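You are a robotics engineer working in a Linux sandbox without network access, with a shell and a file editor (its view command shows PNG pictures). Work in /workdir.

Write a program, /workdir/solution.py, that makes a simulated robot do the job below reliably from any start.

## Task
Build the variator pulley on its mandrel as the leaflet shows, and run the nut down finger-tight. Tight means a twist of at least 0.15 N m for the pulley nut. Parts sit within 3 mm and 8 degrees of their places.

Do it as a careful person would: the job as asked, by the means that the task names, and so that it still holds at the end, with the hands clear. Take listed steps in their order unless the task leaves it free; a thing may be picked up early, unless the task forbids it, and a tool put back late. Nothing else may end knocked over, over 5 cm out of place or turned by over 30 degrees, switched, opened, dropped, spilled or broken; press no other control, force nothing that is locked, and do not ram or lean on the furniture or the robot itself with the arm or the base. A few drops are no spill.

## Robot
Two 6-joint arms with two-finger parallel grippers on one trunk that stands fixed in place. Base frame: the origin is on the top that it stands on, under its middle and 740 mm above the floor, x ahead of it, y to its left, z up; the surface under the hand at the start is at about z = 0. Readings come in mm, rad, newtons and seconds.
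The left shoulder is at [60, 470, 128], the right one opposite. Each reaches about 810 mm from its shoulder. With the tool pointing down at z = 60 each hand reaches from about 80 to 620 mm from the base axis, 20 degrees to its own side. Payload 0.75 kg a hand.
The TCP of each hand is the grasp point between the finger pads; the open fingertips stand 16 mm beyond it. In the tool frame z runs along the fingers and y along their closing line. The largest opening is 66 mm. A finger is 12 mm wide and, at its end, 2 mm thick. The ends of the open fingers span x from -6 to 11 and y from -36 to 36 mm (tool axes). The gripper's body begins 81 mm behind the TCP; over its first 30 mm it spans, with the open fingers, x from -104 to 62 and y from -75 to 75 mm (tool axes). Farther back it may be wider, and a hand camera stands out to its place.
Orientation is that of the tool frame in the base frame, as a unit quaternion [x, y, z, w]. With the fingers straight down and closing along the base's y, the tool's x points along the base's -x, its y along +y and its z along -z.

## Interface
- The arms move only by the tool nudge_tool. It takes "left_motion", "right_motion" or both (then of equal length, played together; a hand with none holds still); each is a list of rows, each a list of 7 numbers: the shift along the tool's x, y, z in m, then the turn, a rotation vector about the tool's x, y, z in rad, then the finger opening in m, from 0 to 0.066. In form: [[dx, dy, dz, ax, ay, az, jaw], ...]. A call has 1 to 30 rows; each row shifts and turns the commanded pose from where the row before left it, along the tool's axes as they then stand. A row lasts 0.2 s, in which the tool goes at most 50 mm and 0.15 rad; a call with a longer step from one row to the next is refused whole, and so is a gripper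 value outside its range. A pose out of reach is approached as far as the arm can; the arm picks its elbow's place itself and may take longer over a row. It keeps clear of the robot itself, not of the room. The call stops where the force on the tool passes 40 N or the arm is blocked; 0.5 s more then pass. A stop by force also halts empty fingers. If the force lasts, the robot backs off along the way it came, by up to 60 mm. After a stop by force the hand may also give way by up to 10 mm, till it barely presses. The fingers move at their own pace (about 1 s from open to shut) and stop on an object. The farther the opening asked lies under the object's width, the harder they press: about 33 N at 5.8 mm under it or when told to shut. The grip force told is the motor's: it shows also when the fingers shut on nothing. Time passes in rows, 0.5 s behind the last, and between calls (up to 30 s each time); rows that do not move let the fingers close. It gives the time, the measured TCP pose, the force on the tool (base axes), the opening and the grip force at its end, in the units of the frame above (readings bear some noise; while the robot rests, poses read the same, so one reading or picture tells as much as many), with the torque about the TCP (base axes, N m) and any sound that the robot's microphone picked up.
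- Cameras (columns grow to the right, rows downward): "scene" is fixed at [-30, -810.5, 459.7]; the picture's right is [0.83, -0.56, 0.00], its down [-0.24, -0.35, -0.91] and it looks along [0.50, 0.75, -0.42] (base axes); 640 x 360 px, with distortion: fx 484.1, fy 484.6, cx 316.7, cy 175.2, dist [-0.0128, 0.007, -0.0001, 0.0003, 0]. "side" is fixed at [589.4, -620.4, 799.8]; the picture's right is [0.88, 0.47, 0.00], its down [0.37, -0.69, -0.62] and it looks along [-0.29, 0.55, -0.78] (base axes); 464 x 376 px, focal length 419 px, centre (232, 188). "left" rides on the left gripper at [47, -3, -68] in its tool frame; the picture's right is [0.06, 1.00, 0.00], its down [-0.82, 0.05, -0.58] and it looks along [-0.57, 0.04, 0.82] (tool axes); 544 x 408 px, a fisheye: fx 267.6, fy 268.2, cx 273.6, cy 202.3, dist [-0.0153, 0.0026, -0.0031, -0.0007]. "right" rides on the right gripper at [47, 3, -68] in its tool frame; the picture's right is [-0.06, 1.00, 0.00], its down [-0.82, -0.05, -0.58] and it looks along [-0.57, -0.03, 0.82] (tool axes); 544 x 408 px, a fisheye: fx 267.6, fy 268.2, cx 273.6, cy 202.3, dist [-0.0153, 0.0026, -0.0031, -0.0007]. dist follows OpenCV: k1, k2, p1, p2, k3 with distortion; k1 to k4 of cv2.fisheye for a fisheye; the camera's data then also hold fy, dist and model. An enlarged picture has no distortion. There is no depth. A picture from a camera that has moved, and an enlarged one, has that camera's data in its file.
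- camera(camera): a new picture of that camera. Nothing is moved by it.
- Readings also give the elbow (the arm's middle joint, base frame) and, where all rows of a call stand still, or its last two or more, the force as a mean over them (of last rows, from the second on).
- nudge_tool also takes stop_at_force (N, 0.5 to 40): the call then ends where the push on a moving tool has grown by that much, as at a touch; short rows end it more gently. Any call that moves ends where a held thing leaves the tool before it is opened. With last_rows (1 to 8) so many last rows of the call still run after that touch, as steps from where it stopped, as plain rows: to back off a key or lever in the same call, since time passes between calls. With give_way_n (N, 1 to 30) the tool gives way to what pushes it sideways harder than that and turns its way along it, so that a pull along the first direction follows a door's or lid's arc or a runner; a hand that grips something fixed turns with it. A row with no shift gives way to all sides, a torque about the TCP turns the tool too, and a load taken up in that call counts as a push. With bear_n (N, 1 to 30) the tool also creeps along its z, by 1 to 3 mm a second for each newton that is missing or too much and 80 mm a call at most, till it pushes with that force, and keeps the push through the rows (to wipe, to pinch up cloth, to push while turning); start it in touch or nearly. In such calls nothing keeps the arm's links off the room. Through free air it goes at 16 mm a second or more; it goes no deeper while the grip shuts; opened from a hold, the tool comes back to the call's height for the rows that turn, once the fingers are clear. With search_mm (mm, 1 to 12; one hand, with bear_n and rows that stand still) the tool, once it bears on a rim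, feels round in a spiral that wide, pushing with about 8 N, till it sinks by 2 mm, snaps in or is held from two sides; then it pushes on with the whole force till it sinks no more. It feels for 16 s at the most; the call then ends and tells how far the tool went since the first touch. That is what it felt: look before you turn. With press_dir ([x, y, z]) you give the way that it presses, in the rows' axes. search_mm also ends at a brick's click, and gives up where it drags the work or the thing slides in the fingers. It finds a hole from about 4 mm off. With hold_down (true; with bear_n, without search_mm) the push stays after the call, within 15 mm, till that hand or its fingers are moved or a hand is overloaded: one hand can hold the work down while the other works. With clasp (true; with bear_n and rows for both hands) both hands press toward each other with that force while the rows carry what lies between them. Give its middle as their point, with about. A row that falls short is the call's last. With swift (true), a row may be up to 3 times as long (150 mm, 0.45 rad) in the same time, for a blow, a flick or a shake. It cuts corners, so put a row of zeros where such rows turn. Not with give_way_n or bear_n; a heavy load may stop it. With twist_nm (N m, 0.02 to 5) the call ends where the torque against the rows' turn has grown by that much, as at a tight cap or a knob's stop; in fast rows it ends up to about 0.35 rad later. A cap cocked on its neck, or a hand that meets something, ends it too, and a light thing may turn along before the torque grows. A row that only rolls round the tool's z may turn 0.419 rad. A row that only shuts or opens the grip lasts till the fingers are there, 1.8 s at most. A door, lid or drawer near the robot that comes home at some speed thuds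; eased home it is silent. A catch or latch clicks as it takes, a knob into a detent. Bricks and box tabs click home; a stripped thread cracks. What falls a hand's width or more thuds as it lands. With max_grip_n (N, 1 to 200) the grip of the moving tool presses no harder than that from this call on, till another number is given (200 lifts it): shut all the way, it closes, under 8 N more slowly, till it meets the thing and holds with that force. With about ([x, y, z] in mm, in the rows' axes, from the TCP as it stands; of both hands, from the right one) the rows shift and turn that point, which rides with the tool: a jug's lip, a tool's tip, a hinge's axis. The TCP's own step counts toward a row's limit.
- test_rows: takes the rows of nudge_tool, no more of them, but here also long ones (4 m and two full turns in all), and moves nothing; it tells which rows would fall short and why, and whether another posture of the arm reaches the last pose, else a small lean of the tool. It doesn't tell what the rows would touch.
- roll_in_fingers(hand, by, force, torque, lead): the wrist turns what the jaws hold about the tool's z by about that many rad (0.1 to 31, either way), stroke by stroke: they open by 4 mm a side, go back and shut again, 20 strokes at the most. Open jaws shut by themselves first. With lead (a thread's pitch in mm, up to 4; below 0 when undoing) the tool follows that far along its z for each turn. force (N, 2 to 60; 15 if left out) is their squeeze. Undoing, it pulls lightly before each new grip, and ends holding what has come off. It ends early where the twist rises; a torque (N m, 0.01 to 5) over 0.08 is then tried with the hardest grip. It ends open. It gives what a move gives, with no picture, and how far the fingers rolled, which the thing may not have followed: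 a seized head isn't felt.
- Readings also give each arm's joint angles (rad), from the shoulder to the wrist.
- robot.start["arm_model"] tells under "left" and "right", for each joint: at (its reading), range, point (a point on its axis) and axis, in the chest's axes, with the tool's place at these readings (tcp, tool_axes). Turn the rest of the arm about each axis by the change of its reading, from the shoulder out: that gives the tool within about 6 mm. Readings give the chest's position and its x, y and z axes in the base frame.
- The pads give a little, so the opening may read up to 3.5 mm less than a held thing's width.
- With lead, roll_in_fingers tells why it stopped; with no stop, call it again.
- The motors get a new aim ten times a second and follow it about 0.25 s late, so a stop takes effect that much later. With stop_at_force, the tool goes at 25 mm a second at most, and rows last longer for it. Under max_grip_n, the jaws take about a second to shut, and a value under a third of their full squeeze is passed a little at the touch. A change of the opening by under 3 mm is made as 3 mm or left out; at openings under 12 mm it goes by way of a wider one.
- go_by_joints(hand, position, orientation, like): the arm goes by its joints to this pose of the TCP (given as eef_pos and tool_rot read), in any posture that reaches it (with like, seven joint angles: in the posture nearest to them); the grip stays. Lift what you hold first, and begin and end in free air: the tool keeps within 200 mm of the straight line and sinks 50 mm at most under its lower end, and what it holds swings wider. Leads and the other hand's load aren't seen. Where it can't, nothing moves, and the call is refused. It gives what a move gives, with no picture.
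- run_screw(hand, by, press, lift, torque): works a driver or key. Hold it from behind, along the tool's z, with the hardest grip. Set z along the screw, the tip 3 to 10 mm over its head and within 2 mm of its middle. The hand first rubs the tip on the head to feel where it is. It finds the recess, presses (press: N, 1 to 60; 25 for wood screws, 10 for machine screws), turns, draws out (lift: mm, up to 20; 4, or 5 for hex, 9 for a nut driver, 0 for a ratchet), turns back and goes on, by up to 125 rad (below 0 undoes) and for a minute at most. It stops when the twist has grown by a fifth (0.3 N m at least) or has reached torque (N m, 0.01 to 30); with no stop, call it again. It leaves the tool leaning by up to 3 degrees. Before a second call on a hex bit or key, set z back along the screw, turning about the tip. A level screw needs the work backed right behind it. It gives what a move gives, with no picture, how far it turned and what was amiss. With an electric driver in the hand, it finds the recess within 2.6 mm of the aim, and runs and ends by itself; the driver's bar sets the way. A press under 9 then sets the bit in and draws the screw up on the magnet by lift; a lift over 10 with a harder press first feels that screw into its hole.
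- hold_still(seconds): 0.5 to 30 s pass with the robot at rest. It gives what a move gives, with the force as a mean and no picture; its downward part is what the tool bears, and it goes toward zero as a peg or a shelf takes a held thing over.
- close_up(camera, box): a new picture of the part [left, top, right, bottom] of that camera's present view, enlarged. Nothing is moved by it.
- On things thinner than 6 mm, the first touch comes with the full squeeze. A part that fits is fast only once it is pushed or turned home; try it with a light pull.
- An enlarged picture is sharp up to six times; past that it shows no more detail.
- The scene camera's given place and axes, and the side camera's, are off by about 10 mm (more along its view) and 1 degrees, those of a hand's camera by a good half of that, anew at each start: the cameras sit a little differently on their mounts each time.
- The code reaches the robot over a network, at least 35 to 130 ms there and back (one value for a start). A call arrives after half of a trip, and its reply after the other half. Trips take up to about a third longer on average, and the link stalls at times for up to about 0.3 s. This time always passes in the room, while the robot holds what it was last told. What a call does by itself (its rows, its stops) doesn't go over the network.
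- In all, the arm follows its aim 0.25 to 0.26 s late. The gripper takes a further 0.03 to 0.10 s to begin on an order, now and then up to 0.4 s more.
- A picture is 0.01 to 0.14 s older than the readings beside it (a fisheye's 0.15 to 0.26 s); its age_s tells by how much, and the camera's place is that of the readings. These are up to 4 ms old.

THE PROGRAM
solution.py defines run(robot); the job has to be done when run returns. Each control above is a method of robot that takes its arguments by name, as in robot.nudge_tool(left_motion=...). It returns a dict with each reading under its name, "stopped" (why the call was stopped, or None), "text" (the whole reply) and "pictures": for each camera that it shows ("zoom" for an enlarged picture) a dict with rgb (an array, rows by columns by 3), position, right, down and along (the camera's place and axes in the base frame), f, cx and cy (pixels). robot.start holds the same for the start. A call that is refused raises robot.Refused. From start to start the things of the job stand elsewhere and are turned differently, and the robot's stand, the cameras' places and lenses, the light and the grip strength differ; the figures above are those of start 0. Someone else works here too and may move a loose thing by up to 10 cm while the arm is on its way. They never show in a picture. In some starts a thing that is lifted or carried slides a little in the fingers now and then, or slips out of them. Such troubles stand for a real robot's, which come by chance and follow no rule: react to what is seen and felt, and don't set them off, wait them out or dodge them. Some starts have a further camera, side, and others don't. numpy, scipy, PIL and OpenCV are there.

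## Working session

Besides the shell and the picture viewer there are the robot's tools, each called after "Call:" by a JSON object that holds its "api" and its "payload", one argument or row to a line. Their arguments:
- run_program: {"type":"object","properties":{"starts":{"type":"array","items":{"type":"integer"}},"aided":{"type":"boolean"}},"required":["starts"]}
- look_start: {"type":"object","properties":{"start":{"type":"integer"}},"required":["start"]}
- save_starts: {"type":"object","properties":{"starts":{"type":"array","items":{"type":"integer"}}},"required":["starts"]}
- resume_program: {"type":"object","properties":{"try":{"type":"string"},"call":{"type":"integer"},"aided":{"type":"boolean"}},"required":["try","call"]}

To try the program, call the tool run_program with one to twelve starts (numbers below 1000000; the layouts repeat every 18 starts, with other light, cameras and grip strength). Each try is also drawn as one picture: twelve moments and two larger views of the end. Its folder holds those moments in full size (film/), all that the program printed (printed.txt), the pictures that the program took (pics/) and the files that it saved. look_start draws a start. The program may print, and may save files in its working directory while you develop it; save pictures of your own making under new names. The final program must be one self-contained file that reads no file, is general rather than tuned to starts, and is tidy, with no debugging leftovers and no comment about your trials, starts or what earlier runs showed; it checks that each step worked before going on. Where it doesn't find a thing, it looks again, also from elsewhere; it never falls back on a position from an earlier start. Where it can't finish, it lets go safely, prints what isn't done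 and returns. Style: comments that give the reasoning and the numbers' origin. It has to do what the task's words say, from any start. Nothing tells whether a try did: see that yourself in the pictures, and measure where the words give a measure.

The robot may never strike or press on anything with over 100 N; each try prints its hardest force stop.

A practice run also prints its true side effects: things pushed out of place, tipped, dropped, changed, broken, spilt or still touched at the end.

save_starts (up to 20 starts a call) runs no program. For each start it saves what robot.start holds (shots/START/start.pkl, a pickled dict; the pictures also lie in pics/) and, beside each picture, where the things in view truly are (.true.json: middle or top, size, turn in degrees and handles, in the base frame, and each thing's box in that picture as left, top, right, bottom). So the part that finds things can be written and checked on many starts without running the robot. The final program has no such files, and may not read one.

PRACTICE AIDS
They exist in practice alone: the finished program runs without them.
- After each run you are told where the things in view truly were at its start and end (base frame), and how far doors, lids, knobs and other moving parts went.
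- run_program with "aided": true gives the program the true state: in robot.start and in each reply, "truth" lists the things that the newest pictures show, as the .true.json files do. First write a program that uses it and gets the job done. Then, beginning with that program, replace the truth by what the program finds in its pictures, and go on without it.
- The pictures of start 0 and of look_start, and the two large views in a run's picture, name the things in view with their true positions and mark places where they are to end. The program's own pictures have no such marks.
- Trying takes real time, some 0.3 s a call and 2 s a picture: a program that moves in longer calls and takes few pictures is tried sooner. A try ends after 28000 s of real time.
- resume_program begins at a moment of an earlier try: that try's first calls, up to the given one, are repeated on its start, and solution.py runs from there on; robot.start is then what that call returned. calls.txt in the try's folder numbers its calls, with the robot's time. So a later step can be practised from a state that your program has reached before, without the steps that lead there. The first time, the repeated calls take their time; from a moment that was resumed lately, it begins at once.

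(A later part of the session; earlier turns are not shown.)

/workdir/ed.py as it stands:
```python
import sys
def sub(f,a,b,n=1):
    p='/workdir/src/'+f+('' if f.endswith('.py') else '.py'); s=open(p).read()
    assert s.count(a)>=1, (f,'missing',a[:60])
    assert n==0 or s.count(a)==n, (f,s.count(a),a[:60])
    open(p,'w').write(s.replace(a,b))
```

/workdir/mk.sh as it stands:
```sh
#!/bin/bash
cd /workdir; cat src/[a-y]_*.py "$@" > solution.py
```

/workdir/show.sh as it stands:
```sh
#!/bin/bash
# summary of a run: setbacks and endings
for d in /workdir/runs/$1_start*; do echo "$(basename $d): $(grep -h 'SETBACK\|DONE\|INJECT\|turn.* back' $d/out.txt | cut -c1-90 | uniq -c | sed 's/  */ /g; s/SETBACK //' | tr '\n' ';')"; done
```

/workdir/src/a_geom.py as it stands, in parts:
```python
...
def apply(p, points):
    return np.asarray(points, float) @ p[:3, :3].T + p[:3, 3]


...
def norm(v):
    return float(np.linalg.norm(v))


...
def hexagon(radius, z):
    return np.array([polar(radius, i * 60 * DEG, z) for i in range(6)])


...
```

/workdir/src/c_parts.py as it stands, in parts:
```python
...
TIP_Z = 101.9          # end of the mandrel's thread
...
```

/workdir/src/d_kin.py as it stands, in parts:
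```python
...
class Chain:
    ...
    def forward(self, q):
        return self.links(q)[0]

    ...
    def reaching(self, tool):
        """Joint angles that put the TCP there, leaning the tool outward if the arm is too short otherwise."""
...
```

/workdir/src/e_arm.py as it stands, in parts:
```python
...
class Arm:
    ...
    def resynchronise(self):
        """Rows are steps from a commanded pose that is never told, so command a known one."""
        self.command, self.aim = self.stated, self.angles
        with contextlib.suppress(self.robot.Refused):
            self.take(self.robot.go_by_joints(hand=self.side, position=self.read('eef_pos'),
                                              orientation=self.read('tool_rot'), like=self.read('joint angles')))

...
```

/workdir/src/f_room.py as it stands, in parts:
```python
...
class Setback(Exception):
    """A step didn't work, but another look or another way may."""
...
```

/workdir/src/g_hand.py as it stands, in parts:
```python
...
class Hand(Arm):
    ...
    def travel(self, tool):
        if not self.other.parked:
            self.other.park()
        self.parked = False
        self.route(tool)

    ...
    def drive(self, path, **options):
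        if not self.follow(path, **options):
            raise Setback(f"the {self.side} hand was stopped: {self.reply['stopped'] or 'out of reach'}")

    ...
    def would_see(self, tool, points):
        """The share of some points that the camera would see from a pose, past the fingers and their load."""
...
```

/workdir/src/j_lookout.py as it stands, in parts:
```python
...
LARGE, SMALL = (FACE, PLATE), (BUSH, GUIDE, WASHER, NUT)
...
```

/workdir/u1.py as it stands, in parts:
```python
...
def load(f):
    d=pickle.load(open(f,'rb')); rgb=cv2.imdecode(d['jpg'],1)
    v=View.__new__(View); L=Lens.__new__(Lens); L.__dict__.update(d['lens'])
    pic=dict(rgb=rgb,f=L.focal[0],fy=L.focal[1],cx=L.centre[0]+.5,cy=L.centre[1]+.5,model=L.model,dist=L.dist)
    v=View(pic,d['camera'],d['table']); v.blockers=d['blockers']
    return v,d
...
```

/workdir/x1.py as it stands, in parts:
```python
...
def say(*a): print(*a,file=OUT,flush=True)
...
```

```bash
cd /workdir && OMP_NUM_THREADS=1 python - <<'E'
import pickle,numpy as np
np.set_printoptions(precision=0,suppress=True,linewidth=220)
for r in ['057_start3008','056_start3009','055_start2018']:
    L=pickle.load(open(f'runs/{r}/arm.pkl','rb'))
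    print(r)
    print([ (i,int(round(l[-1][2]*1000)),round(float(l[5][2]),2)) for i,l in enumerate(L) if l[8]==2 and i>280])
E
```

```text
057_start3008
[(292, 9, 1.82), (293, -7, 1.01), (302, -22, 1.35), (310, -8, 1.81), (311, 7, 1.44), (319, 9, 1.12), (331, 13, 1.82), (332, -5, 1.94), (340, -4, 0.59), (349, -25, 1.79), (350, 11, 2.55), (358, 9, 0.81), (365, 20, 0.74), (373, 17, 0.73), (381, 23, 0.74), (391, 30, 0.75), (429, 30, 0.74), (470, 30, 0.74), (511, 30, 0.72), (541, 7, 0.78), (550, -6, 0.77), (559, -7, 0.78), (568, -11, 0.77), (579, -4, 0.79), (589, -1, 0.75), (603, 10, 1.83), (604, -10, 1.81)]
056_start3009
[(292, 5, 0.97), (303, 2, 1.82), (304, 0, 1.07), (313, -7, 1.44), (320, -16, 1.79), (321, 0, 1.24), (328, 2, 1.19), (343, 10, 1.83), (344, -2, 0.94), (353, -5, 2.03), (363, 0, 1.03), (373, -15, 1.79), (374, -2, 1.38), (381, 1, 0.91), (392, -7, 1.81), (393, 2, 0.57), (401, -17, 0.57), (409, -30, 0.55), (416, -12, 0.58), (426, -19, 0.54), (435, -28, 0.56), (442, -30, 0.56), (450, -20, 0.57), (455, -1, 0.58), (466, -14, 0.55), (476, 2, 0.57), (485, 0, 0.55), (495, 5, 0.56), (500, 22, 0.57), (513, -4, 1.81), (515, 8, 1.83)]
055_start2018
[(287, -1, 0.74), (298, 3, 1.82), (299, -3, 0.99), (311, -1, 0.84), (323, 4, 1.83), (324, 3, 0.92), (332, 7, 1.83), (333, -5, 1.93), (341, 3, 0.58), (351, 6, 1.83), (352, 4, 2.55), (359, 3, 0.81), (366, 2, 0.74), (374, 18, 0.77), (384, 11, 0.73), (392, 19, 0.75), (401, 28, 0.76), (413, 29, 0.76), (426, 30, 0.76), (444, 30, 0.74), (466, 30, 0.74), (499, 12, 0.81), (506, -10, 0.78), (515, -12, 0.74), (526, -19, 1.8), (527, -3, 1.83)]
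```

```bash
cd /workdir && cp -r src old/src_057 && python - <<'E'
from ed import sub
sub('e_arm','''FULL_OPENING = 66.0
''','''MOST_TRIM = 0.02    # rad; friction doesn't explain a greater error, so the commanded pose has drifted
FULL_OPENING = 66.0
''')
sub('e_arm','''        self.trim = np.zeros(6)         # what the friction model has been missing lately
        self.edge''','''        self.edge''')
sub('e_arm','''        self.command, self.aim = self.stated, self.angles
        with contextlib''','''        self.command, self.aim = self.stated, self.angles
        self.trim = np.zeros(6)         # what the friction model has been missing since
        with contextlib''')
sub('g_hand','''                raise Setback(f'the {self.side} hand fell short')
''','''                raise Setback(f'the {self.side} hand fell short')
        if np.abs(self.trim).max() > MOST_TRIM:
            say('  RESYNC', self.trim * 1000)  # DBG
            self.resynchronise()
            self.drive([goal], rest=2)
''')
sub('n_job','''        tip = apply(self.stack.frame, hexagon(9, TIP_Z))
''','''        # A large part hides much of the post, so a longer way is worth it to see the post at that height as well.
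        worth, levels = (400, [TIP_Z, height]) if hand.load.kind in LARGE else (150, [TIP_Z])
        post = apply(self.stack.frame, np.vstack([hexagon(9, z) for z in levels]))
''')
sub('n_job','''        cost = [norm(shift) - 150 * hand.would_see(hand.chain.forward(hand.chain.reaching(tool)), tip) + 300 * (not ok)
                for shift, tool, ok in zip(shifts, tools, free)]
        hand.travel(tools[np.argmin(cost)])
''','''        seen = np.array([hand.would_see(hand.chain.forward(hand.chain.reaching(tool)), post) for tool in tools])
        hand.travel(tools[np.argmin(np.linalg.norm(shifts, axis=1) - worth * (seen + 2 * free))])
''')
E
grep -h "^  stack" runs/05[4-7]*/out.txt | awk '{print $3}' | sort -n | head -20 | tr '\n' ' '; sed -n 1,60p src/j_lookout.py
```

```text
-136 -112 -108 -104 -81 -78 -67 -63 0 12 33 34 49 52 54 54 57 58 58 60 

# --------------------------------------------------------------------------
# Finding the things, and finding them again.
# --------------------------------------------------------------------------

# Where the hands chart the table from (x, and how far they lean back): high enough to clear the leaflet.
STATIONS = ((340, -18), (320, 0), (190, 0), (110, 22))
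LEAST_COLOUR = 0.4      # share of a part that shows its colour, for all its highlights and a roller's brass ends
LARGE, SMALL = (FACE, PLATE), (BUSH, GUIDE, WASHER, NUT)


def shows_colour(view, kind, placement, hiding):
    """Whether a loose part has its colour. A guide may show mostly shaded sides, which look like the table."""
    return view.coloured(kind, placement, hiding) > LEAST_COLOUR * (0.25 if kind is GUIDE else 1)


class Lookout:
    def __init__(self, hands, room):
        self.hands, self.room = hands, room
        self.in_vain = []       # places where nothing was made out, and from which sides

    def chart_table(self, y=220):
        charts = []
        for hand in self.hands:
            for x, lean in STATIONS:
                with contextlib.suppress(Setback):
                    hand.travel(pose((x, np.sign(hand.chain.shoulder[1]) * y, 290), spin(Y, lean * DEG) @ DOWN))
                    charts.append(Chart(hand))
            hand.table = np.median([chart.view.table for chart in charts if chart.hand is hand] or [hand.table], axis=0)
        return charts

    def survey(self):
        """Calibrate the hands, and learn where the mandrel, the leaflet, the trays and the parts are."""
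        for hand in self.hands:
            hand.park()
            hand.find_fingers()
        for y in (220, 150, 290):
            charts = self.chart_table(y)
            if charts and self.find_fixtures(charts):
                return self.sweep(charts)
        raise Setback('the mandrel was not found')

    def find_fixtures(self, charts):
        room, rough = self.room, []
        for hand in self.hands:     # until they are calibrated, the two hands' charts don't agree
            own = [chart for chart in charts if chart.hand is hand] or charts
            leaflet = self.find_leaflet(own)
            blue = mosaic(own, triangles_of([leaflet] if leaflet else [])) == BLUE
            rough.append((*find_pattern(blue, base_pattern, np.arange(-90, 90, 5) * DEG), leaflet, hand))
        score, place, room.leaflet, first = max(rough, key=lambda r: r[0])
        say('rough', [(round(float(r[0]), 2), r[1][:2, 3]) for r in rough])  # DBG
        if score < 0.15:
            return False
        room.mandrel = Part(MANDREL, place)
        room.ground = ground_heights(mosaic(charts, triangles_of(room.things())), room.mandrel)
        calibration = Calibration(self.hands, room.mandrel)
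        if not (calibration.run(first) and calibration.run(first.other)):
            return False
        for chart in charts:
```

```bash
cd /workdir && grep -n "support" src/b_view.py; grep -H "^  stack" runs/05[4-7]*/out.txt | awk '$4<62' | cut -c1-140
```

```text
178:Fit = collections.namedtuple('Fit', 'pose match support')
188:    match is the share of the visible edges that were found. support weighs the edges found
235:    return sorted(fits, key=lambda fit: -fit.support)
runs/055_start2018/out.txt:  stack 0.56 33 [ 0.139 -0.122 -0.996] [-0.228 -0.3    0.903]
runs/055_start2019/out.txt:  stack 0.64 52 [ 0.249 -1.231 -0.479] [-0.006 -0.143  0.022]
runs/055_start2022/out.txt:  stack 0.28 -81 [ 0.294 -1.263 -7.503] [  0.045   0.273 -10.747]
runs/055_start2022/out.txt:  stack 0.3 -67 [-0.178 -0.017 -0.02 ] [ 0.124  0.168 29.744]
runs/055_start2022/out.txt:  stack 0.18 -136 [  0.996   2.395 -10.626] [  0.177   0.244 -13.156]
runs/055_start2022/out.txt:  stack 0.22 -112 [ -1.954  -4.891 -20.246] [0.423 0.038 4.023]
runs/055_start2022/out.txt:  stack 0.19 -104 [-0.606  0.792 -6.305] [  0.002  -0.061 -16.745]
runs/055_start2022/out.txt:  stack 0.3 -63 [ 0.04   0.042 -0.792] [ -0.097   0.022 -20.896]
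runs/055_start2022/out.txt:  stack 0.2 -108 [ -0.976   1.229 -18.91 ] [ 0.374 -0.016 -6.036]
runs/055_start2022/out.txt:  stack 0.28 -78 [-0.28  -0.147 -0.372] [ 0.134 -0.056 12.743]
runs/057_start3006/out.txt:  stack 0.0 0 [0. 0. 0.] [0. 0. 0.]
runs/057_start3006/out.txt:  stack 0.78 12 [0.622 0.028 1.482] [ 0.005 -0.556  0.214]
runs/057_start3007/out.txt:  stack 0.62 58 [-0.034 -0.238 -0.502] [ 0.038 -0.037  0.013]
runs/057_start3008/out.txt:  stack 0.63 60 [-0.095  0.094  0.144] [ 0.145 -0.333 -0.025]
runs/057_start3008/out.txt:  stack 0.62 58 [ 0.24  -1.188  0.058] [ 0.279 -0.361  0.617]
runs/057_start3011/out.txt:  stack 0.77 34 [ 2.046 -5.02  -3.997] [ 4.506 -0.482  0.611]
runs/057_start3014/out.txt:  stack 0.59 54 [ 0.156 -0.141  0.188] [0.599 0.206 0.227]
runs/057_start3019/out.txt:  stack 0.7 61 [0.032 0.31  0.515] [ 0.59   0.278 -0.26 ]
runs/057_start3019/out.txt:  stack 0.66 60 [ 0.341 -0.108 -0.021] [0.398 0.505 0.894]
runs/057_start3021/out.txt:  stack 0.63 54 [-0.362 -0.011  0.223] [-0.073  0.159 -0.032]
runs/057_start3021/out.txt:  stack 0.65 60 [ 0.026 -0.407 -0.156] [ 0.098  0.057 -0.361]
runs/057_start3023/out.txt:  stack 0.58 49 [-0.561 -0.268 -0.468] [0.234 0.428 0.172]
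runs/057_start3023/out.txt:  stack 0.63 57 [-0.196 -0.725  1.132] [-0.336  0.42  -1.369]
```

```bash
cd /workdir && python final.py /tmp/clean.py && ./mk.sh x1.py && python -c "import solution"
```

```text
unused top []
unused attrs set()
UNDEFINED i top
UNDEFINED lean top
UNDEFINED ways top
UNDEFINED way top
UNDEFINED roll top
UNDEFINED a top
UNDEFINED yaw top
UNDEFINED r top
UNDEFINED z top
2453 lines; over 130: [] over 120: 0
[]
```

Call:
{"api": "run_program", "payload": {
  "starts": [3600,3601,3602,3603,3604,3605,3606,3609,3611,3612,3614,3616]
}}

```text
start 3600: the program ran to its end; ended at 1084 s after 666 calls; force stops 0; side effects: none; picture: runs/058_start3600/film.png
truly, at the start (base frame, mm): steel bush middle [361.0, 151.0, 17.0], turned 87.0 degrees; sliding pulley face middle [159.0, 35.0, 19.0], turned 27.0 degrees; ramp plate middle [429.0, 235.0, 5.0], turned 24.0 degrees; roller weight middle [291.0, -270.0, 17.0], turned -90.0 degrees; roller weight middle [291.0, -315.0, 17.0], turned -91.0 degrees; roller weight middle [291.0, -360.0, 17.0], turned -90.0 degrees; roller weight middle [329.0, -270.0, 17.0], turned -90.0 degrees; roller weight middle [329.0, -315.0, 17.0], turned -90.0 degrees; roller weight middle [329.0, -360.0, 17.0], turned -90.0 degrees; slide guide middle [330.0, -139.0, 20.0], turned 106.0 degrees; slide guide middle [439.0, -263.0, 18.0], turned 93.0 degrees; slide guide middle [309.0, -392.0, 18.0], turned 153.0 degrees; thick washer middle [417.0, -394.0, 18.0], turned -90.0 degrees; pulley nut middle [217.0, -189.0, 7.0], turned -30.0 degrees; leaflet middle [623.0, -153.0, 133.0], turned -88.0 degrees
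truly, at the end (base frame, mm): steel bush middle [390.0, -110.0, 61.0], turned 53.0 degrees; sliding pulley face middle [390.0, -110.0, 63.0], turned -1.0 degrees; ramp plate middle [390.0, -109.0, 82.0], turned -1.0 degrees; roller weight middle [403.0, -132.0, 67.0], turned -61.0 degrees; roller weight middle [403.0, -87.0, 67.0], turned -120.0 degrees; roller weight middle [364.0, -110.0, 67.0], turned 179.0 degrees; roller weight middle [416.0, -110.0, 67.0], turned -1.0 degrees; roller weight middle [378.0, -87.0, 67.0], turned -61.0 degrees; roller weight middle [377.0, -132.0, 67.0], turned -120.0 degrees; slide guide middle [358.0, -90.0, 80.0], turned 149.0 degrees; slide guide middle [422.0, -92.0, 80.0], turned 29.0 degrees; slide guide middle [390.0, -147.0, 80.0], turned -91.0 degrees; thick washer middle [390.0, -110.0, 89.0], turned -73.0 degrees; pulley nut middle [390.0, -110.0, 97.0], turned -111.0 degrees
The pulley is built, and the nut is down and tight with about 0.34 N m.

start 3601: the program ran to its end; ended at 1229 s after 745 calls; force stops 0; side effects: none; picture: runs/058_start3601/film.png
truly, at the start (base frame, mm): steel bush middle [213.0, 307.0, 17.0], turned -43.0 degrees; sliding pulley face middle [213.0, -48.0, 19.0], turned 168.0 degrees; ramp plate middle [255.0, 119.0, 5.0], turned -107.0 degrees; roller weight middle [291.0, -220.0, 17.0], turned -90.0 degrees; roller weight middle [291.0, -265.0, 17.0], turned -90.0 degrees; roller weight middle [291.0, -310.0, 17.0], turned -90.0 degrees; roller weight middle [329.0, -220.0, 17.0], turned -90.0 degrees; roller weight middle [329.0, -265.0, 17.0], turned -90.0 degrees; roller weight middle [329.0, -310.0, 17.0], turned -90.0 degrees; slide guide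 middle [348.0, 52.0, 10.0], turned -111.0 degrees; slide guide middle [283.0, -411.0, 10.0], turned 108.0 degrees; slide guide middle [131.0, -215.0, 10.0], turned 73.0 degrees; thick washer middle [417.0, -344.0, 18.0], turned -90.0 degrees; pulley nut middle [504.0, 149.0, 7.0], turned 31.0 degrees; leaflet middle [576.0, -120.0, 133.0], turned -94.0 degrees
truly, at the end (base frame, mm): steel bush middle [390.0, -60.0, 61.0], turned -46.0 degrees; sliding pulley face middle [390.0, -60.0, 63.0], turned 120.0 degrees; ramp plate middle [390.0, -60.0, 82.0], turned -121.0 degrees; roller weight middle [404.0, -82.0, 67.0], turned -60.0 degrees; roller weight middle [402.0, -37.0, 67.0], turned -120.0 degrees; roller weight middle [364.0, -60.0, 67.0], turned -180.0 degrees; roller weight middle [416.0, -60.0, 67.0], turned -180.0 degrees; roller weight middle [377.0, -38.0, 67.0], turned -60.0 degrees; roller weight middle [377.0, -83.0, 67.0], turned -120.0 degrees; slide guide middle [358.0, -42.0, 80.0], turned 149.0 degrees; slide guide middle [390.0, -97.0, 80.0], turned -90.0 degrees; slide guide middle [423.0, -42.0, 80.0], turned 30.0 degrees; thick washer middle [391.0, -60.0, 89.0], turned -15.0 degrees; pulley nut middle [390.0, -60.0, 97.0], turned 15.0 degrees
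The pulley is built, and the nut is down and tight with about 0.30 N m.

start 3602: the program ran to its end; ended at 1171 s after 649 calls; force stops 0; side effects: none; picture: runs/058_start3602/film.png
truly, at the start (base frame, mm): steel bush middle [361.0, 169.0, 17.0], turned 111.0 degrees; sliding pulley face middle [195.0, 172.0, 19.0], turned -125.0 degrees; ramp plate middle [367.0, 467.0, 5.0], turned -171.0 degrees; roller weight middle [291.0, -120.0, 17.0], turned -90.0 degrees; roller weight middle [291.0, -165.0, 17.0], turned -90.0 degrees; roller weight middle [291.0, -210.0, 17.0], turned -90.0 degrees; roller weight middle [329.0, -120.0, 17.0], turned -90.0 degrees; roller weight middle [329.0, -165.0, 17.0], turned -90.0 degrees; roller weight middle [329.0, -210.0, 17.0], turned -96.0 degrees; slide guide middle [473.0, -39.0, 10.0], turned 177.0 degrees; slide guide middle [209.0, -155.0, 10.0], turned -106.0 degrees; slide guide middle [282.0, 52.0, 10.0], turned -154.0 degrees; thick washer middle [417.0, -244.0, 18.0], turned -90.0 degrees; pulley nut middle [243.0, 360.0, 7.0], turned -114.0 degrees; leaflet middle [608.0, 72.0, 133.0], turned -89.0 degrees
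truly, at the end (base frame, mm): steel bush middle [390.0, 40.0, 61.0], turned 71.0 degrees; sliding pulley face middle [390.0, 40.0, 63.0], turned -119.0 degrees; ramp plate middle [390.0, 40.0, 82.0], turned 119.0 degrees; roller weight middle [402.0, 18.0, 67.0], turned -59.0 degrees; roller weight middle [403.0, 63.0, 67.0], turned -119.0 degrees; roller weight middle [364.0, 39.0, 67.0], turned -179.0 degrees; roller weight middle [416.0, 40.0, 67.0], turned -179.0 degrees; roller weight middle [376.0, 62.0, 67.0], turned -59.0 degrees; roller weight middle [376.0, 18.0, 67.0], turned -119.0 degrees; slide guide middle [358.0, 59.0, 80.0], turned 150.0 degrees; slide guide middle [390.0, 3.0, 80.0], turned -90.0 degrees; slide guide middle [422.0, 59.0, 80.0], turned 30.0 degrees; thick washer middle [390.0, 41.0, 89.0], turned -49.0 degrees; pulley nut middle [390.0, 40.0, 97.0], turned -107.0 degrees
The pulley is built, and the nut is down and tight with about 0.29 N m.

start 3603: the program ran to its end; ended at 1373 s after 789 calls; force stops 1, the hardest at 40 N; side effects: none; picture: runs/058_start3603/film.png
truly, at the start (base frame, mm): steel bush middle [248.0, 340.0, 17.0], turned -147.0 degrees; sliding pulley face middle [212.0, 101.0, 19.0], turned 6.0 degrees; ramp plate middle [496.0, 344.0, 5.0], turned -135.0 degrees; roller weight middle [291.0, -170.0, 17.0], turned -90.0 degrees; roller weight middle [291.0, -215.0, 17.0], turned -90.0 degrees; roller weight middle [292.0, -260.0, 17.0], turned -92.0 degrees; roller weight middle [329.0, -170.0, 17.0], turned -90.0 degrees; roller weight middle [329.0, -215.0, 17.0], turned -90.0 degrees; roller weight middle [329.0, -260.0, 17.0], turned -90.0 degrees; slide guide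 middle [122.0, -200.0, 10.0], turned -93.0 degrees; slide guide middle [494.0, -238.0, 10.0], turned -108.0 degrees; slide guide middle [469.0, -87.0, 10.0], turned 171.0 degrees; thick washer middle [417.0, -294.0, 18.0], turned -90.0 degrees; pulley nut middle [460.0, 120.0, 7.0], turned -140.0 degrees; leaflet middle [601.0, 6.0, 133.0], turned -92.0 degrees
truly, at the end (base frame, mm): steel bush middle [390.0, -10.0, 61.0], turned -173.0 degrees; sliding pulley face middle [390.0, -10.0, 63.0], turned 0.0 degrees; ramp plate middle [390.0, -11.0, 82.0], turned -121.0 degrees; roller weight middle [403.0, -32.0, 67.0], turned -60.0 degrees; roller weight middle [403.0, 12.0, 67.0], turned -120.0 degrees; roller weight middle [377.0, 13.0, 67.0], turned -60.0 degrees; roller weight middle [416.0, -9.0, 67.0], turned 0.0 degrees; roller weight middle [364.0, -10.0, 67.0], turned 180.0 degrees; roller weight middle [376.0, -32.0, 67.0], turned -120.0 degrees; slide guide middle [422.0, 8.0, 80.0], turned 30.0 degrees; slide guide middle [389.0, -47.0, 80.0], turned -91.0 degrees; slide guide middle [358.0, 9.0, 80.0], turned 149.0 degrees; thick washer middle [390.0, -10.0, 89.0], turned -50.0 degrees; pulley nut middle [390.0, -10.0, 97.0], turned -170.0 degrees
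sliding face: the right hand was stopped: stopped in row 4 (right hand): the force on the tool passed its limit at 40 N (the readings are from after the stop); the commanded pose is now the measured one
nut: it is not as it was
nut: the fingers missed it
The pulley is built, and the nut is down and tight with about 0.31 N m.

start 3604: the program ran to its end; ended at 1091 s after 618 calls; force stops 0; side effects: none; picture: runs/058_start3604/film.png
truly, at the start (base frame, mm): steel bush middle [341.0, -57.0, 17.0], turned -154.0 degrees; sliding pulley face middle [226.0, 158.0, 19.0], turned 113.0 degrees; ramp plate middle [248.0, 351.0, 5.0], turned -109.0 degrees; roller weight middle [141.0, -220.0, 17.0], turned -90.0 degrees; roller weight middle [141.0, -265.0, 17.0], turned -90.0 degrees; roller weight middle [141.0, -310.0, 17.0], turned -90.0 degrees; roller weight middle [179.0, -220.0, 17.0], turned -90.0 degrees; roller weight middle [179.0, -265.0, 17.0], turned -90.0 degrees; roller weight middle [179.0, -310.0, 17.0], turned -90.0 degrees; slide guide middle [333.0, -330.0, 10.0], turned 138.0 degrees; slide guide middle [144.0, -128.0, 10.0], turned -38.0 degrees; slide guide middle [321.0, -256.0, 10.0], turned 114.0 degrees; thick washer middle [267.0, -344.0, 18.0], turned -90.0 degrees; pulley nut middle [344.0, -107.0, 7.0], turned -93.0 degrees; leaflet middle [489.0, -97.0, 133.0], turned -90.0 degrees
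truly, at the end (base frame, mm): steel bush middle [240.0, -60.0, 61.0], turned -159.0 degrees; sliding pulley face middle [240.0, -60.0, 63.0], turned 122.0 degrees; ramp plate middle [240.0, -60.0, 82.0], turned -120.0 degrees; roller weight middle [254.0, -82.0, 67.0], turned -58.0 degrees; roller weight middle [266.0, -59.0, 67.0], turned -178.0 degrees; roller weight middle [252.0, -37.0, 67.0], turned -118.0 degrees; roller weight middle [227.0, -38.0, 67.0], turned 122.0 degrees; roller weight middle [214.0, -60.0, 67.0], turned 2.0 degrees; roller weight middle [228.0, -83.0, 67.0], turned -118.0 degrees; slide guide middle [241.0, -97.0, 80.0], turned -88.0 degrees; slide guide middle [208.0, -42.0, 80.0], turned 152.0 degrees; slide guide middle [272.0, -41.0, 80.0], turned 31.0 degrees; thick washer middle [240.0, -59.0, 89.0], turned -61.0 degrees; pulley nut middle [240.0, -60.0, 97.0], turned -105.0 degrees
The pulley is built, and the nut is down and tight with about 0.29 N m.

start 3605: the program ran to its end; ended at 1180 s after 708 calls; force stops 0; side effects: none; picture: runs/058_start3605/film.png
truly, at the start (base frame, mm): steel bush middle [164.0, -11.0, 17.0], turned -43.0 degrees; sliding pulley face middle [201.0, 183.0, 19.0], turned 79.0 degrees; ramp plate middle [435.0, 355.0, 5.0], turned 119.0 degrees; roller weight middle [241.0, -120.0, 17.0], turned -90.0 degrees; roller weight middle [241.0, -165.0, 17.0], turned -90.0 degrees; roller weight middle [241.0, -210.0, 17.0], turned -90.0 degrees; roller weight middle [279.0, -120.0, 17.0], turned -90.0 degrees; roller weight middle [279.0, -165.0, 17.0], turned -90.0 degrees; roller weight middle [279.0, -210.0, 17.0], turned -90.0 degrees; slide guide middle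 [406.0, 205.0, 10.0], turned -109.0 degrees; slide guide middle [513.0, -269.0, 10.0], turned 111.0 degrees; slide guide middle [367.0, 178.0, 10.0], turned 55.0 degrees; thick washer middle [367.0, -244.0, 18.0], turned -90.0 degrees; pulley nut middle [201.0, 45.0, 7.0], turned 65.0 degrees; leaflet middle [584.0, 40.0, 133.0], turned -90.0 degrees
truly, at the end (base frame, mm): steel bush middle [340.0, 40.0, 61.0], turned 14.0 degrees; sliding pulley face middle [340.0, 40.0, 63.0], turned -1.0 degrees; ramp plate middle [340.0, 40.0, 82.0], turned 118.0 degrees; roller weight middle [352.0, 62.0, 67.0], turned -121.0 degrees; roller weight middle [314.0, 39.0, 67.0], turned -1.0 degrees; slide guide middle [339.0, 3.0, 80.0], turned -91.0 degrees; slide guide middle [308.0, 59.0, 80.0], turned 149.0 degrees; slide guide middle [372.0, 58.0, 80.0], turned 29.0 degrees; thick washer middle [340.0, 40.0, 89.0], turned -62.0 degrees; pulley nut middle [340.0, 40.0, 97.0], turned 69.0 degrees
sliding face: it stuck 23 mm above its seat
The pulley is built, and the nut is down and tight with about 0.30 N m.

start 3606: the program ran to its end; ended at 1241 s after 703 calls; force stops 0; side effects: none; picture: runs/058_start3606/film.png
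truly, at the start (base frame, mm): steel bush middle [325.0, 234.0, 17.0], turned 113.0 degrees; sliding pulley face middle [149.0, 139.0, 19.0], turned -169.0 degrees; ramp plate middle [399.0, 389.0, 5.0], turned -94.0 degrees; roller weight middle [191.0, -70.0, 17.0], turned -90.0 degrees; roller weight middle [191.0, -115.0, 17.0], turned -90.0 degrees; roller weight middle [193.0, -160.0, 17.0], turned -88.0 degrees; roller weight middle [229.0, -70.0, 17.0], turned -90.0 degrees; roller weight middle [229.0, -115.0, 17.0], turned -90.0 degrees; roller weight middle [229.0, -160.0, 17.0], turned -90.0 degrees; slide guide middle [323.0, 155.0, 20.0], turned -120.0 degrees; slide guide middle [500.0, -202.0, 10.0], turned -117.0 degrees; slide guide middle [225.0, -195.0, 18.0], turned -88.0 degrees; thick washer middle [317.0, -194.0, 18.0], turned -90.0 degrees; pulley nut middle [144.0, 44.0, 7.0], turned 72.0 degrees; leaflet middle [508.0, 91.0, 133.0], turned -96.0 degrees
truly, at the end (base frame, mm): steel bush middle [290.0, 90.0, 61.0], turned 101.0 degrees; sliding pulley face middle [290.0, 90.0, 63.0], turned 120.0 degrees; ramp plate middle [290.0, 90.0, 82.0], turned -121.0 degrees; roller weight middle [316.0, 90.0, 67.0], turned 180.0 degrees; roller weight middle [276.0, 113.0, 67.0], turned -60.0 degrees; roller weight middle [276.0, 68.0, 67.0], turned -120.0 degrees; roller weight middle [303.0, 68.0, 67.0], turned -60.0 degrees; roller weight middle [303.0, 112.0, 67.0], turned -120.0 degrees; roller weight middle [264.0, 90.0, 67.0], turned 0.0 degrees; slide guide middle [289.0, 53.0, 80.0], turned -91.0 degrees; slide guide middle [258.0, 109.0, 80.0], turned 149.0 degrees; slide guide middle [322.0, 108.0, 80.0], turned 29.0 degrees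; thick washer middle [290.0, 90.0, 89.0], turned -34.0 degrees; pulley nut middle [290.0, 90.0, 97.0], turned 12.0 degrees
The pulley is built, and the nut is down and tight with about 0.31 N m.

start 3609: the program ran to its end; ended at 1424 s after 845 calls; force stops 0; side effects: none; picture: runs/058_start3609/film.png
truly, at the start (base frame, mm): steel bush middle [291.0, 364.0, 17.0], turned -120.0 degrees; sliding pulley face middle [253.0, 140.0, 19.0], turned 79.0 degrees; ramp plate middle [432.0, 345.0, 5.0], turned 18.0 degrees; roller weight middle [291.0, -120.0, 17.0], turned -90.0 degrees; roller weight middle [296.0, -165.0, 17.0], turned -89.0 degrees; roller weight middle [295.0, -210.0, 17.0], turned -90.0 degrees; roller weight middle [329.0, -120.0, 17.0], turned -90.0 degrees; roller weight middle [329.0, -165.0, 17.0], turned -90.0 degrees; roller weight middle [329.0, -210.0, 17.0], turned -90.0 degrees; slide guide middle [466.0, -152.0, 10.0], turned 33.0 degrees; slide guide middle [421.0, 139.0, 6.0], turned 83.0 degrees; slide guide middle [283.0, 51.0, 10.0], turned -62.0 degrees; thick washer middle [410.0, -186.0, 13.0], turned -89.0 degrees; pulley nut middle [481.0, -59.0, 7.0], turned 53.0 degrees; leaflet middle [627.0, 2.0, 133.0], turned -91.0 degrees
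truly, at the end (base frame, mm): steel bush middle [390.0, 40.0, 61.0], turned -141.0 degrees; sliding pulley face middle [390.0, 40.0, 63.0], turned 120.0 degrees; ramp plate middle [390.0, 40.0, 82.0], turned -2.0 degrees; roller weight middle [402.0, 17.0, 67.0], turned -60.0 degrees; roller weight middle [403.0, 62.0, 67.0], turned -120.0 degrees; roller weight middle [364.0, 40.0, 67.0], turned 0.0 degrees; roller weight middle [416.0, 39.0, 67.0], turned 0.0 degrees; roller weight middle [377.0, 62.0, 67.0], turned -60.0 degrees; roller weight middle [376.0, 17.0, 67.0], turned -120.0 degrees; slide guide middle [422.0, 58.0, 80.0], turned 29.0 degrees; slide guide middle [358.0, 59.0, 80.0], turned 149.0 degrees; slide guide middle [389.0, 3.0, 80.0], turned -91.0 degrees; thick washer middle [390.0, 40.0, 89.0], turned 166.0 degrees; pulley nut middle [390.0, 40.0, 97.0], turned 73.0 degrees
slide guide: it is not as it was
washer: something is in the way
The pulley is built, and the nut is down and tight with about 0.31 N m.

start 3611: the program ran to its end; ended at 1279 s after 762 calls; force stops 0; side effects: none; picture: runs/058_start3611/film.png
truly, at the start (base frame, mm): steel bush middle [215.0, 68.0, 17.0], turned -33.0 degrees; sliding pulley face middle [146.0, 242.0, 19.0], turned 131.0 degrees; ramp plate middle [437.0, 218.0, 5.0], turned -114.0 degrees; roller weight middle [291.0, -220.0, 17.0], turned -90.0 degrees; roller weight middle [291.0, -265.0, 17.0], turned -90.0 degrees; roller weight middle [291.0, -310.0, 17.0], turned -90.0 degrees; roller weight middle [329.0, -220.0, 17.0], turned -90.0 degrees; roller weight middle [329.0, -265.0, 17.0], turned -90.0 degrees; roller weight middle [321.0, -310.0, 17.0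], turned -89.0 degrees; slide guide middle [367.0, 78.0, 10.0], turned -138.0 degrees; slide guide middle [294.0, 109.0, 10.0], turned -81.0 degrees; slide guide middle [272.0, -55.0, 10.0], turned 42.0 degrees; thick washer middle [420.0, -279.0, 12.0], turned -102.0 degrees; pulley nut middle [442.0, 54.0, 7.0], turned 70.0 degrees; leaflet middle [636.0, -101.0, 133.0], turned -91.0 degrees
truly, at the end (base frame, mm): steel bush middle [390.0, -60.0, 61.0], turned -63.0 degrees; sliding pulley face middle [390.0, -60.0, 63.0], turned 120.0 degrees; ramp plate middle [391.0, -60.0, 82.0], turned -121.0 degrees; roller weight middle [404.0, -82.0, 67.0], turned -60.0 degrees; roller weight middle [404.0, -38.0, 67.0], turned -120.0 degrees; roller weight middle [364.0, -60.0, 67.0], turned 0.0 degrees; roller weight middle [416.0, -59.0, 67.0], turned -180.0 degrees; roller weight middle [378.0, -37.0, 67.0], turned -60.0 degrees; roller weight middle [378.0, -83.0, 67.0], turned -120.0 degrees; slide guide middle [359.0, -41.0, 80.0], turned 150.0 degrees; slide guide middle [423.0, -42.0, 80.0], turned 30.0 degrees; slide guide middle [390.0, -97.0, 80.0], turned -90.0 degrees; thick washer middle [390.0, -60.0, 89.0], turned 6.0 degrees; pulley nut middle [390.0, -60.0, 97.0], turned -1.0 degrees
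ramp plate: the left hand was stopped: stopped in row 4 (left hand): the held thing left the tool; the commanded pose is now the measured one
washer: the fingers missed it
washer: the fingers missed it
The pulley is built, and the nut is down and tight with about 0.27 N m.

start 3612: the program ran to its end; ended at 1375 s after 804 calls; force stops 0; side effects: none; picture: runs/058_start3612/film.png
truly, at the start (base frame, mm): steel bush middle [45.0, 324.0, 17.0], turned 5.0 degrees; sliding pulley face middle [169.0, 254.0, 19.0], turned 74.0 degrees; ramp plate middle [344.0, 382.0, 5.0], turned 153.0 degrees; roller weight middle [191.0, -120.0, 17.0], turned -90.0 degrees; roller weight middle [192.0, -165.0, 17.0], turned -87.0 degrees; roller weight middle [199.0, -210.0, 17.0], turned -94.0 degrees; roller weight middle [223.0, -120.0, 17.0], turned -88.0 degrees; roller weight middle [229.0, -165.0, 17.0], turned -90.0 degrees; roller weight middle [229.0, -210.0, 17.0], turned -90.0 degrees; slide guide middle [130.0, 70.0, 10.0], turned 46.0 degrees; slide guide middle [367.0, 57.0, 6.0], turned 118.0 degrees; slide guide middle [378.0, -58.0, 10.0], turned -128.0 degrees; thick washer middle [316.0, -244.0, 18.0], turned -89.0 degrees; pulley nut middle [310.0, 228.0, 7.0], turned 124.0 degrees; leaflet middle [504.0, -53.0, 133.0], turned -90.0 degrees
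truly, at the end (base frame, mm): steel bush middle [290.0, 40.0, 61.0], turned -108.0 degrees; sliding pulley face middle [291.0, 40.0, 63.0], turned 120.0 degrees; ramp plate middle [290.0, 40.0, 82.0], turned 119.0 degrees; roller weight middle [304.0, 18.0, 67.0], turned -60.0 degrees; roller weight middle [278.0, 17.0, 67.0], turned -120.0 degrees; roller weight middle [277.0, 62.0, 67.0], turned -60.0 degrees; roller weight middle [316.0, 40.0, 67.0], turned 180.0 degrees; roller weight middle [304.0, 62.0, 67.0], turned -120.0 degrees; roller weight middle [265.0, 39.0, 67.0], turned 0.0 degrees; slide guide middle [323.0, 58.0, 80.0], turned 30.0 degrees; slide guide middle [259.0, 59.0, 80.0], turned 150.0 degrees; slide guide middle [290.0, 3.0, 80.0], turned -91.0 degrees; thick washer middle [290.0, 41.0, 89.0], turned -63.0 degrees; pulley nut middle [290.0, 40.0, 97.0], turned 70.0 degrees
slide guide: it stuck 5 mm above its seat
slide guide: it stuck 4 mm above its seat
The pulley is built, and the nut is down and tight with about 0.33 N m.

start 3614: the program ran to its end; ended at 1381 s after 799 calls; force stops 0; side effects: none; picture: runs/058_start3614/film.png
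truly, at the start (base frame, mm): steel bush middle [294.0, 68.0, 17.0], turned -57.0 degrees; sliding pulley face middle [174.0, 168.0, 19.0], turned -14.0 degrees; ramp plate middle [350.0, 216.0, 5.0], turned -153.0 degrees; roller weight middle [291.0, -220.0, 17.0], turned -90.0 degrees; roller weight middle [291.0, -265.0, 17.0], turned -90.0 degrees; roller weight middle [286.0, -310.0, 17.0], turned -90.0 degrees; roller weight middle [321.0, -220.0, 17.0], turned -90.0 degrees; roller weight middle [329.0, -265.0, 17.0], turned -90.0 degrees; roller weight middle [320.0, -310.0, 17.0], turned -90.0 degrees; slide guide middle [313.0, -139.0, 6.0], turned -11.0 degrees; slide guide middle [311.0, -398.0, 10.0], turned 39.0 degrees; slide guide middle [348.0, 40.0, 10.0], turned -169.0 degrees; thick washer middle [411.0, -324.0, 10.0], turned -95.0 degrees; pulley nut middle [275.0, -143.0, 7.0], turned 155.0 degrees; leaflet middle [578.0, -73.0, 133.0], turned -89.0 degrees
truly, at the end (base frame, mm): steel bush middle [390.0, -60.0, 61.0], turned -72.0 degrees; sliding pulley face middle [390.0, -60.0, 63.0], turned 1.0 degrees; ramp plate middle [390.0, -60.0, 82.0], turned 119.0 degrees; roller weight middle [403.0, -83.0, 67.0], turned -60.0 degrees; roller weight middle [403.0, -38.0, 67.0], turned -120.0 degrees; roller weight middle [364.0, -61.0, 67.0], turned -179.0 degrees; roller weight middle [416.0, -60.0, 67.0], turned 1.0 degrees; roller weight middle [377.0, -38.0, 67.0], turned 120.0 degrees; roller weight middle [377.0, -83.0, 67.0], turned -119.0 degrees; slide guide middle [358.0, -42.0, 80.0], turned 150.0 degrees; slide guide middle [390.0, -97.0, 80.0], turned -90.0 degrees; slide guide middle [422.0, -42.0, 80.0], turned 29.0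 degrees; thick washer middle [391.0, -60.0, 89.0], turned -131.0 degrees; pulley nut middle [390.0, -60.0, 97.0], turned 71.0 degrees
The pulley is built, and the nut is down and tight with about 0.32 N m.

start 3616: the program ran to its end; ended at 1129 s after 667 calls; force stops 0; side effects: none; picture: runs/058_start3616/film.png
truly, at the start (base frame, mm): steel bush middle [402.0, 442.0, 17.0], turned 90.0 degrees; sliding pulley face middle [187.0, 54.0, 19.0], turned 175.0 degrees; ramp plate middle [262.0, 322.0, 5.0], turned -168.0 degrees; roller weight middle [246.0, -120.0, 17.0], turned -89.0 degrees; roller weight middle [241.0, -165.0, 17.0], turned -90.0 degrees; roller weight middle [241.0, -210.0, 17.0], turned -90.0 degrees; roller weight middle [279.0, -120.0, 17.0], turned -90.0 degrees; roller weight middle [275.0, -165.0, 17.0], turned -90.0 degrees; roller weight middle [281.0, -210.0, 17.0], turned -90.0 degrees; slide guide middle [482.0, -145.0, 10.0], turned 16.0 degrees; slide guide middle [446.0, -258.0, 10.0], turned 6.0 degrees; slide guide middle [78.0, -144.0, 10.0], turned -76.0 degrees; thick washer middle [367.0, -244.0, 18.0], turned -90.0 degrees; pulley nut middle [398.0, 208.0, 7.0], turned 101.0 degrees; leaflet middle [564.0, 115.0, 133.0], turned -94.0 degrees
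truly, at the end (base frame, mm): steel bush middle [340.0, 40.0, 61.0], turned 41.0 degrees; sliding pulley face middle [340.0, 40.0, 63.0], turned -119.0 degrees; ramp plate middle [341.0, 40.0, 82.0], turned -120.0 degrees; roller weight middle [353.0, 17.0, 67.0], turned -59.0 degrees; roller weight middle [353.0, 63.0, 67.0], turned 61.0 degrees; roller weight middle [314.0, 40.0, 67.0], turned -179.0 degrees; roller weight middle [366.0, 41.0, 67.0], turned 1.0 degrees; roller weight middle [327.0, 62.0, 67.0], turned -59.0 degrees; roller weight middle [327.0, 17.0, 67.0], turned -119.0 degrees; slide guide middle [372.0, 58.0, 80.0], turned 31.0 degrees; slide guide middle [340.0, 3.0, 80.0], turned -90.0 degrees; slide guide middle [308.0, 58.0, 80.0], turned 151.0 degrees; thick washer middle [340.0, 41.0, 89.0], turned -62.0 degrees; pulley nut middle [340.0, 40.0, 97.0], turned 73.0 degrees
The pulley is built, and the nut is down and tight with about 0.30 N m.
```

```bash
cd /workdir; ./show.sh 058; grep -c RESYNC runs/058*/out.txt; grep -n -B14 -A12 "SETBACK" runs/058_start3603/out.txt | cut -c1-200 | head -60
```

```text
058_start3600:  1 turn back -4.3; 1 turned back -0.8; 1 DONE 0.34 0.18;
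058_start3601:  1 turn back 4.0; 1 turned back 1.1; 1 DONE 0.3 -0.06;
058_start3602:  1 DONE 0.29 0.05;
058_start3603:  1 the right hand was stopped: stopped in row 4 (right hand): the force on the tool p; 1 turn back -6.6; 1 turned back 0.0; 1 it is not as it was; 1 the fingers missed it; 1 DONE 0.31 0.08;
058_start3604:  1 DONE 0.29 -0.09;
058_start3605:  1 it stuck 23 mm above its seat; 1 DONE 0.3 0.18;
058_start3606:  1 turn back -6.6; 1 turned back -0.5; 1 DONE 0.31 0.2;
058_start3609:  1 it is not as it was; 1 turn back -5.5; 1 turned back -0.2; 1 something is in the way; 1 DONE 0.31 0.25;
058_start3611:  1 the left hand was stopped: stopped in row 4 (left hand): the held thing left the t; 1 turn back 5.9; 1 turned back 0.3; 2 the fingers missed it; 1 DONE 0.27 -0.33;
058_start3612:  1 it stuck 5 mm above its seat; 1 it stuck 4 mm above its seat; 1 turn back -3.2; 1 turned back -0.7; 1 DONE 0.32 0.04;
058_start3614:  1 turn back 4.5; 1 turned back -0.4; 1 DONE 0.32 0.0;
058_start3616:  1 turn back -5.8; 1 turned back -0.3; 1 DONE 0.3 0.27;
runs/058_start3600/out.txt:0
runs/058_start3601/out.txt:1
runs/058_start3602/out.txt:2
runs/058_start3603/out.txt:2
runs/058_start3604/out.txt:0
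runs/058_start3605/out.txt:0
runs/058_start3606/out.txt:1
runs/058_start3609/out.txt:0
runs/058_start3611/out.txt:0
runs/058_start3612/out.txt:0
runs/058_start3614/out.txt:1
runs/058_start3616/out.txt:2
78-   creep 74.8 0.63 [-5.6, -16.5, -2.1]
79-   creep 38.0 1.79 [0.0, 2.3, 3.5]
80-   creep 18.2 1.69 [0.7, 0.2, 3.4]
81-   creep 6.5 0.58 [-0.1, 1.0, 2.8]
82-   creep 2.8 0.68 [0.5, 3.0, 3.8]
83-   sink 1.8 [0.708 0.608 4.194] [1.1, 3.6, 4.0]
84-   sink 0.0 [ 0.295 -0.241  0.522] [1.9, 5.4, 5.2]
85-  grip 33.8 33.2 [ 0.173 -0.069  0.485]
86-   firm 0.76 239  moved 0.76 240
87-  hold 0.76 239 [-0.123 -0.182 -0.095 -0.015  0.107  0.114] 33.8
88-    [k009]
89-deliver right True [389.507 -12.509  44.85 ] lean 16
90-  stack 0.82 229 [0.097 0.569 0.828] [ 0.267  0.097 -0.002]
91-    [k010]
92:SETBACK the right hand was stopped: stopped in row 4 (right hand): the force on the tool passed its limit at 40 N (the readings are from after the stop); the commanded pose is now the measured one
93-deliver right False [210. -50.   0.] lean 16
94-   firm 0.76 237  moved 0.76 237
95-  hold 0.76 237 [-0.016  0.089 -0.076 -0.295  0.166  0.044] 33.8
96-    [k011]
97-   creep 19.1 5.20 [0.4, 0.8, 1.7]
98-   creep 7.6 0.91 [0.9, 1.4, 0.3]
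99-   creep 2.7 0.27 [0.8, 1.2, 1.0]
100-   sink 0.7 [-0.125  0.103  0.244] [0.2, 0.9, 0.8]
101-   sink -4.3 [ 0.628  2.112 -0.355] [0.0, 0.1, 11.3]
102-search sliding face [210. -50.  19.]
103-examine [210. -46.   0.] 114 [('sliding face', 0.81, 421), ('sliding face', 0.81, 421)]
104-choose sliding face 1.0 right 11 skew [0. 0. 0.] [209.953 -47.317  18.679] 333.0
--
606-   sink 14.0 [ 0.329  0.658 14.152] [2.5, 1.8, 3.8]
607-   sink 9.0 [-0.38  -0.211  6.956] [2.0, 0.3, 3.7]
608-   sink 4.0 [ 0.272 -0.179  3.153] [1.5, 1.3, 3.2]
609-   sink -1.0 [0.544 0.147 0.176] [2.4, 2.6, 6.4]
610-   sink -3.0 [0.823 0.497 0.114] [1.9, 2.3, 9.5]
611-  stack 0.65 80 [0.4   0.516 0.603] [-0.33   0.763 -0.349]
612-    [k090]
613-    [k091]
614-   colour 0.99
615-  SEATED washer 0.82 121 0.2 0.2 [-0.077  0.07   0.166 -0.081 -0.143  0.   ]
616-choose nut 2.7 left 3 skew [0. 0. 0.] [459.996 116.35    6.662] 889.8
617-  hover 0.27 -56 [ -6.521 -10.486  -3.63   -1.765  -2.388 -14.624]
618-    [k092]
619-  colour 1.0
620:SETBACK it is not as it was
621-search nut [459.996 116.35    6.662]
622-examine [472. 172.   0.] 26 [('nut', 0.74, 145), ('nut', 0.74, 145), ('nut', 0.53, 34)]
623-choose nut 2.4 left 3 skew [0. 0. 0.] [471.719 173.637   7.986] 914.7
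624-  hover 0.78 151 [ 0.263  0.265 -0.838  1.257  0.448 -0.298]
625-    [k093]
626-  colour 1.0
627-   creep 34.8 2.44 [9.9, -7.6, -1.6]
628-   creep 18.2 1.33 [-7.6, 5.4, 0.5]
629-   creep 7.1 0.87 [1.6, -0.1, 3.5]
630-   creep 1.4 1.29 [-2.7, 2.6, 2.5]
631-   creep 0.0 0.58 [-0.7, 0.7, 3.9]
632-   sink 0.0 [ 0.971 -0.957  0.539] [2.4, -0.4, 3.9]
--
655-  RESYNC [ -4.972 -22.523  30.      2.387 -21.3    -0.623]
656-  stack 0.67 70 [-0.114 -0.484 -0.286] [0.294 0.132 0.606]
657-    [k099]
658-    [k100]
```

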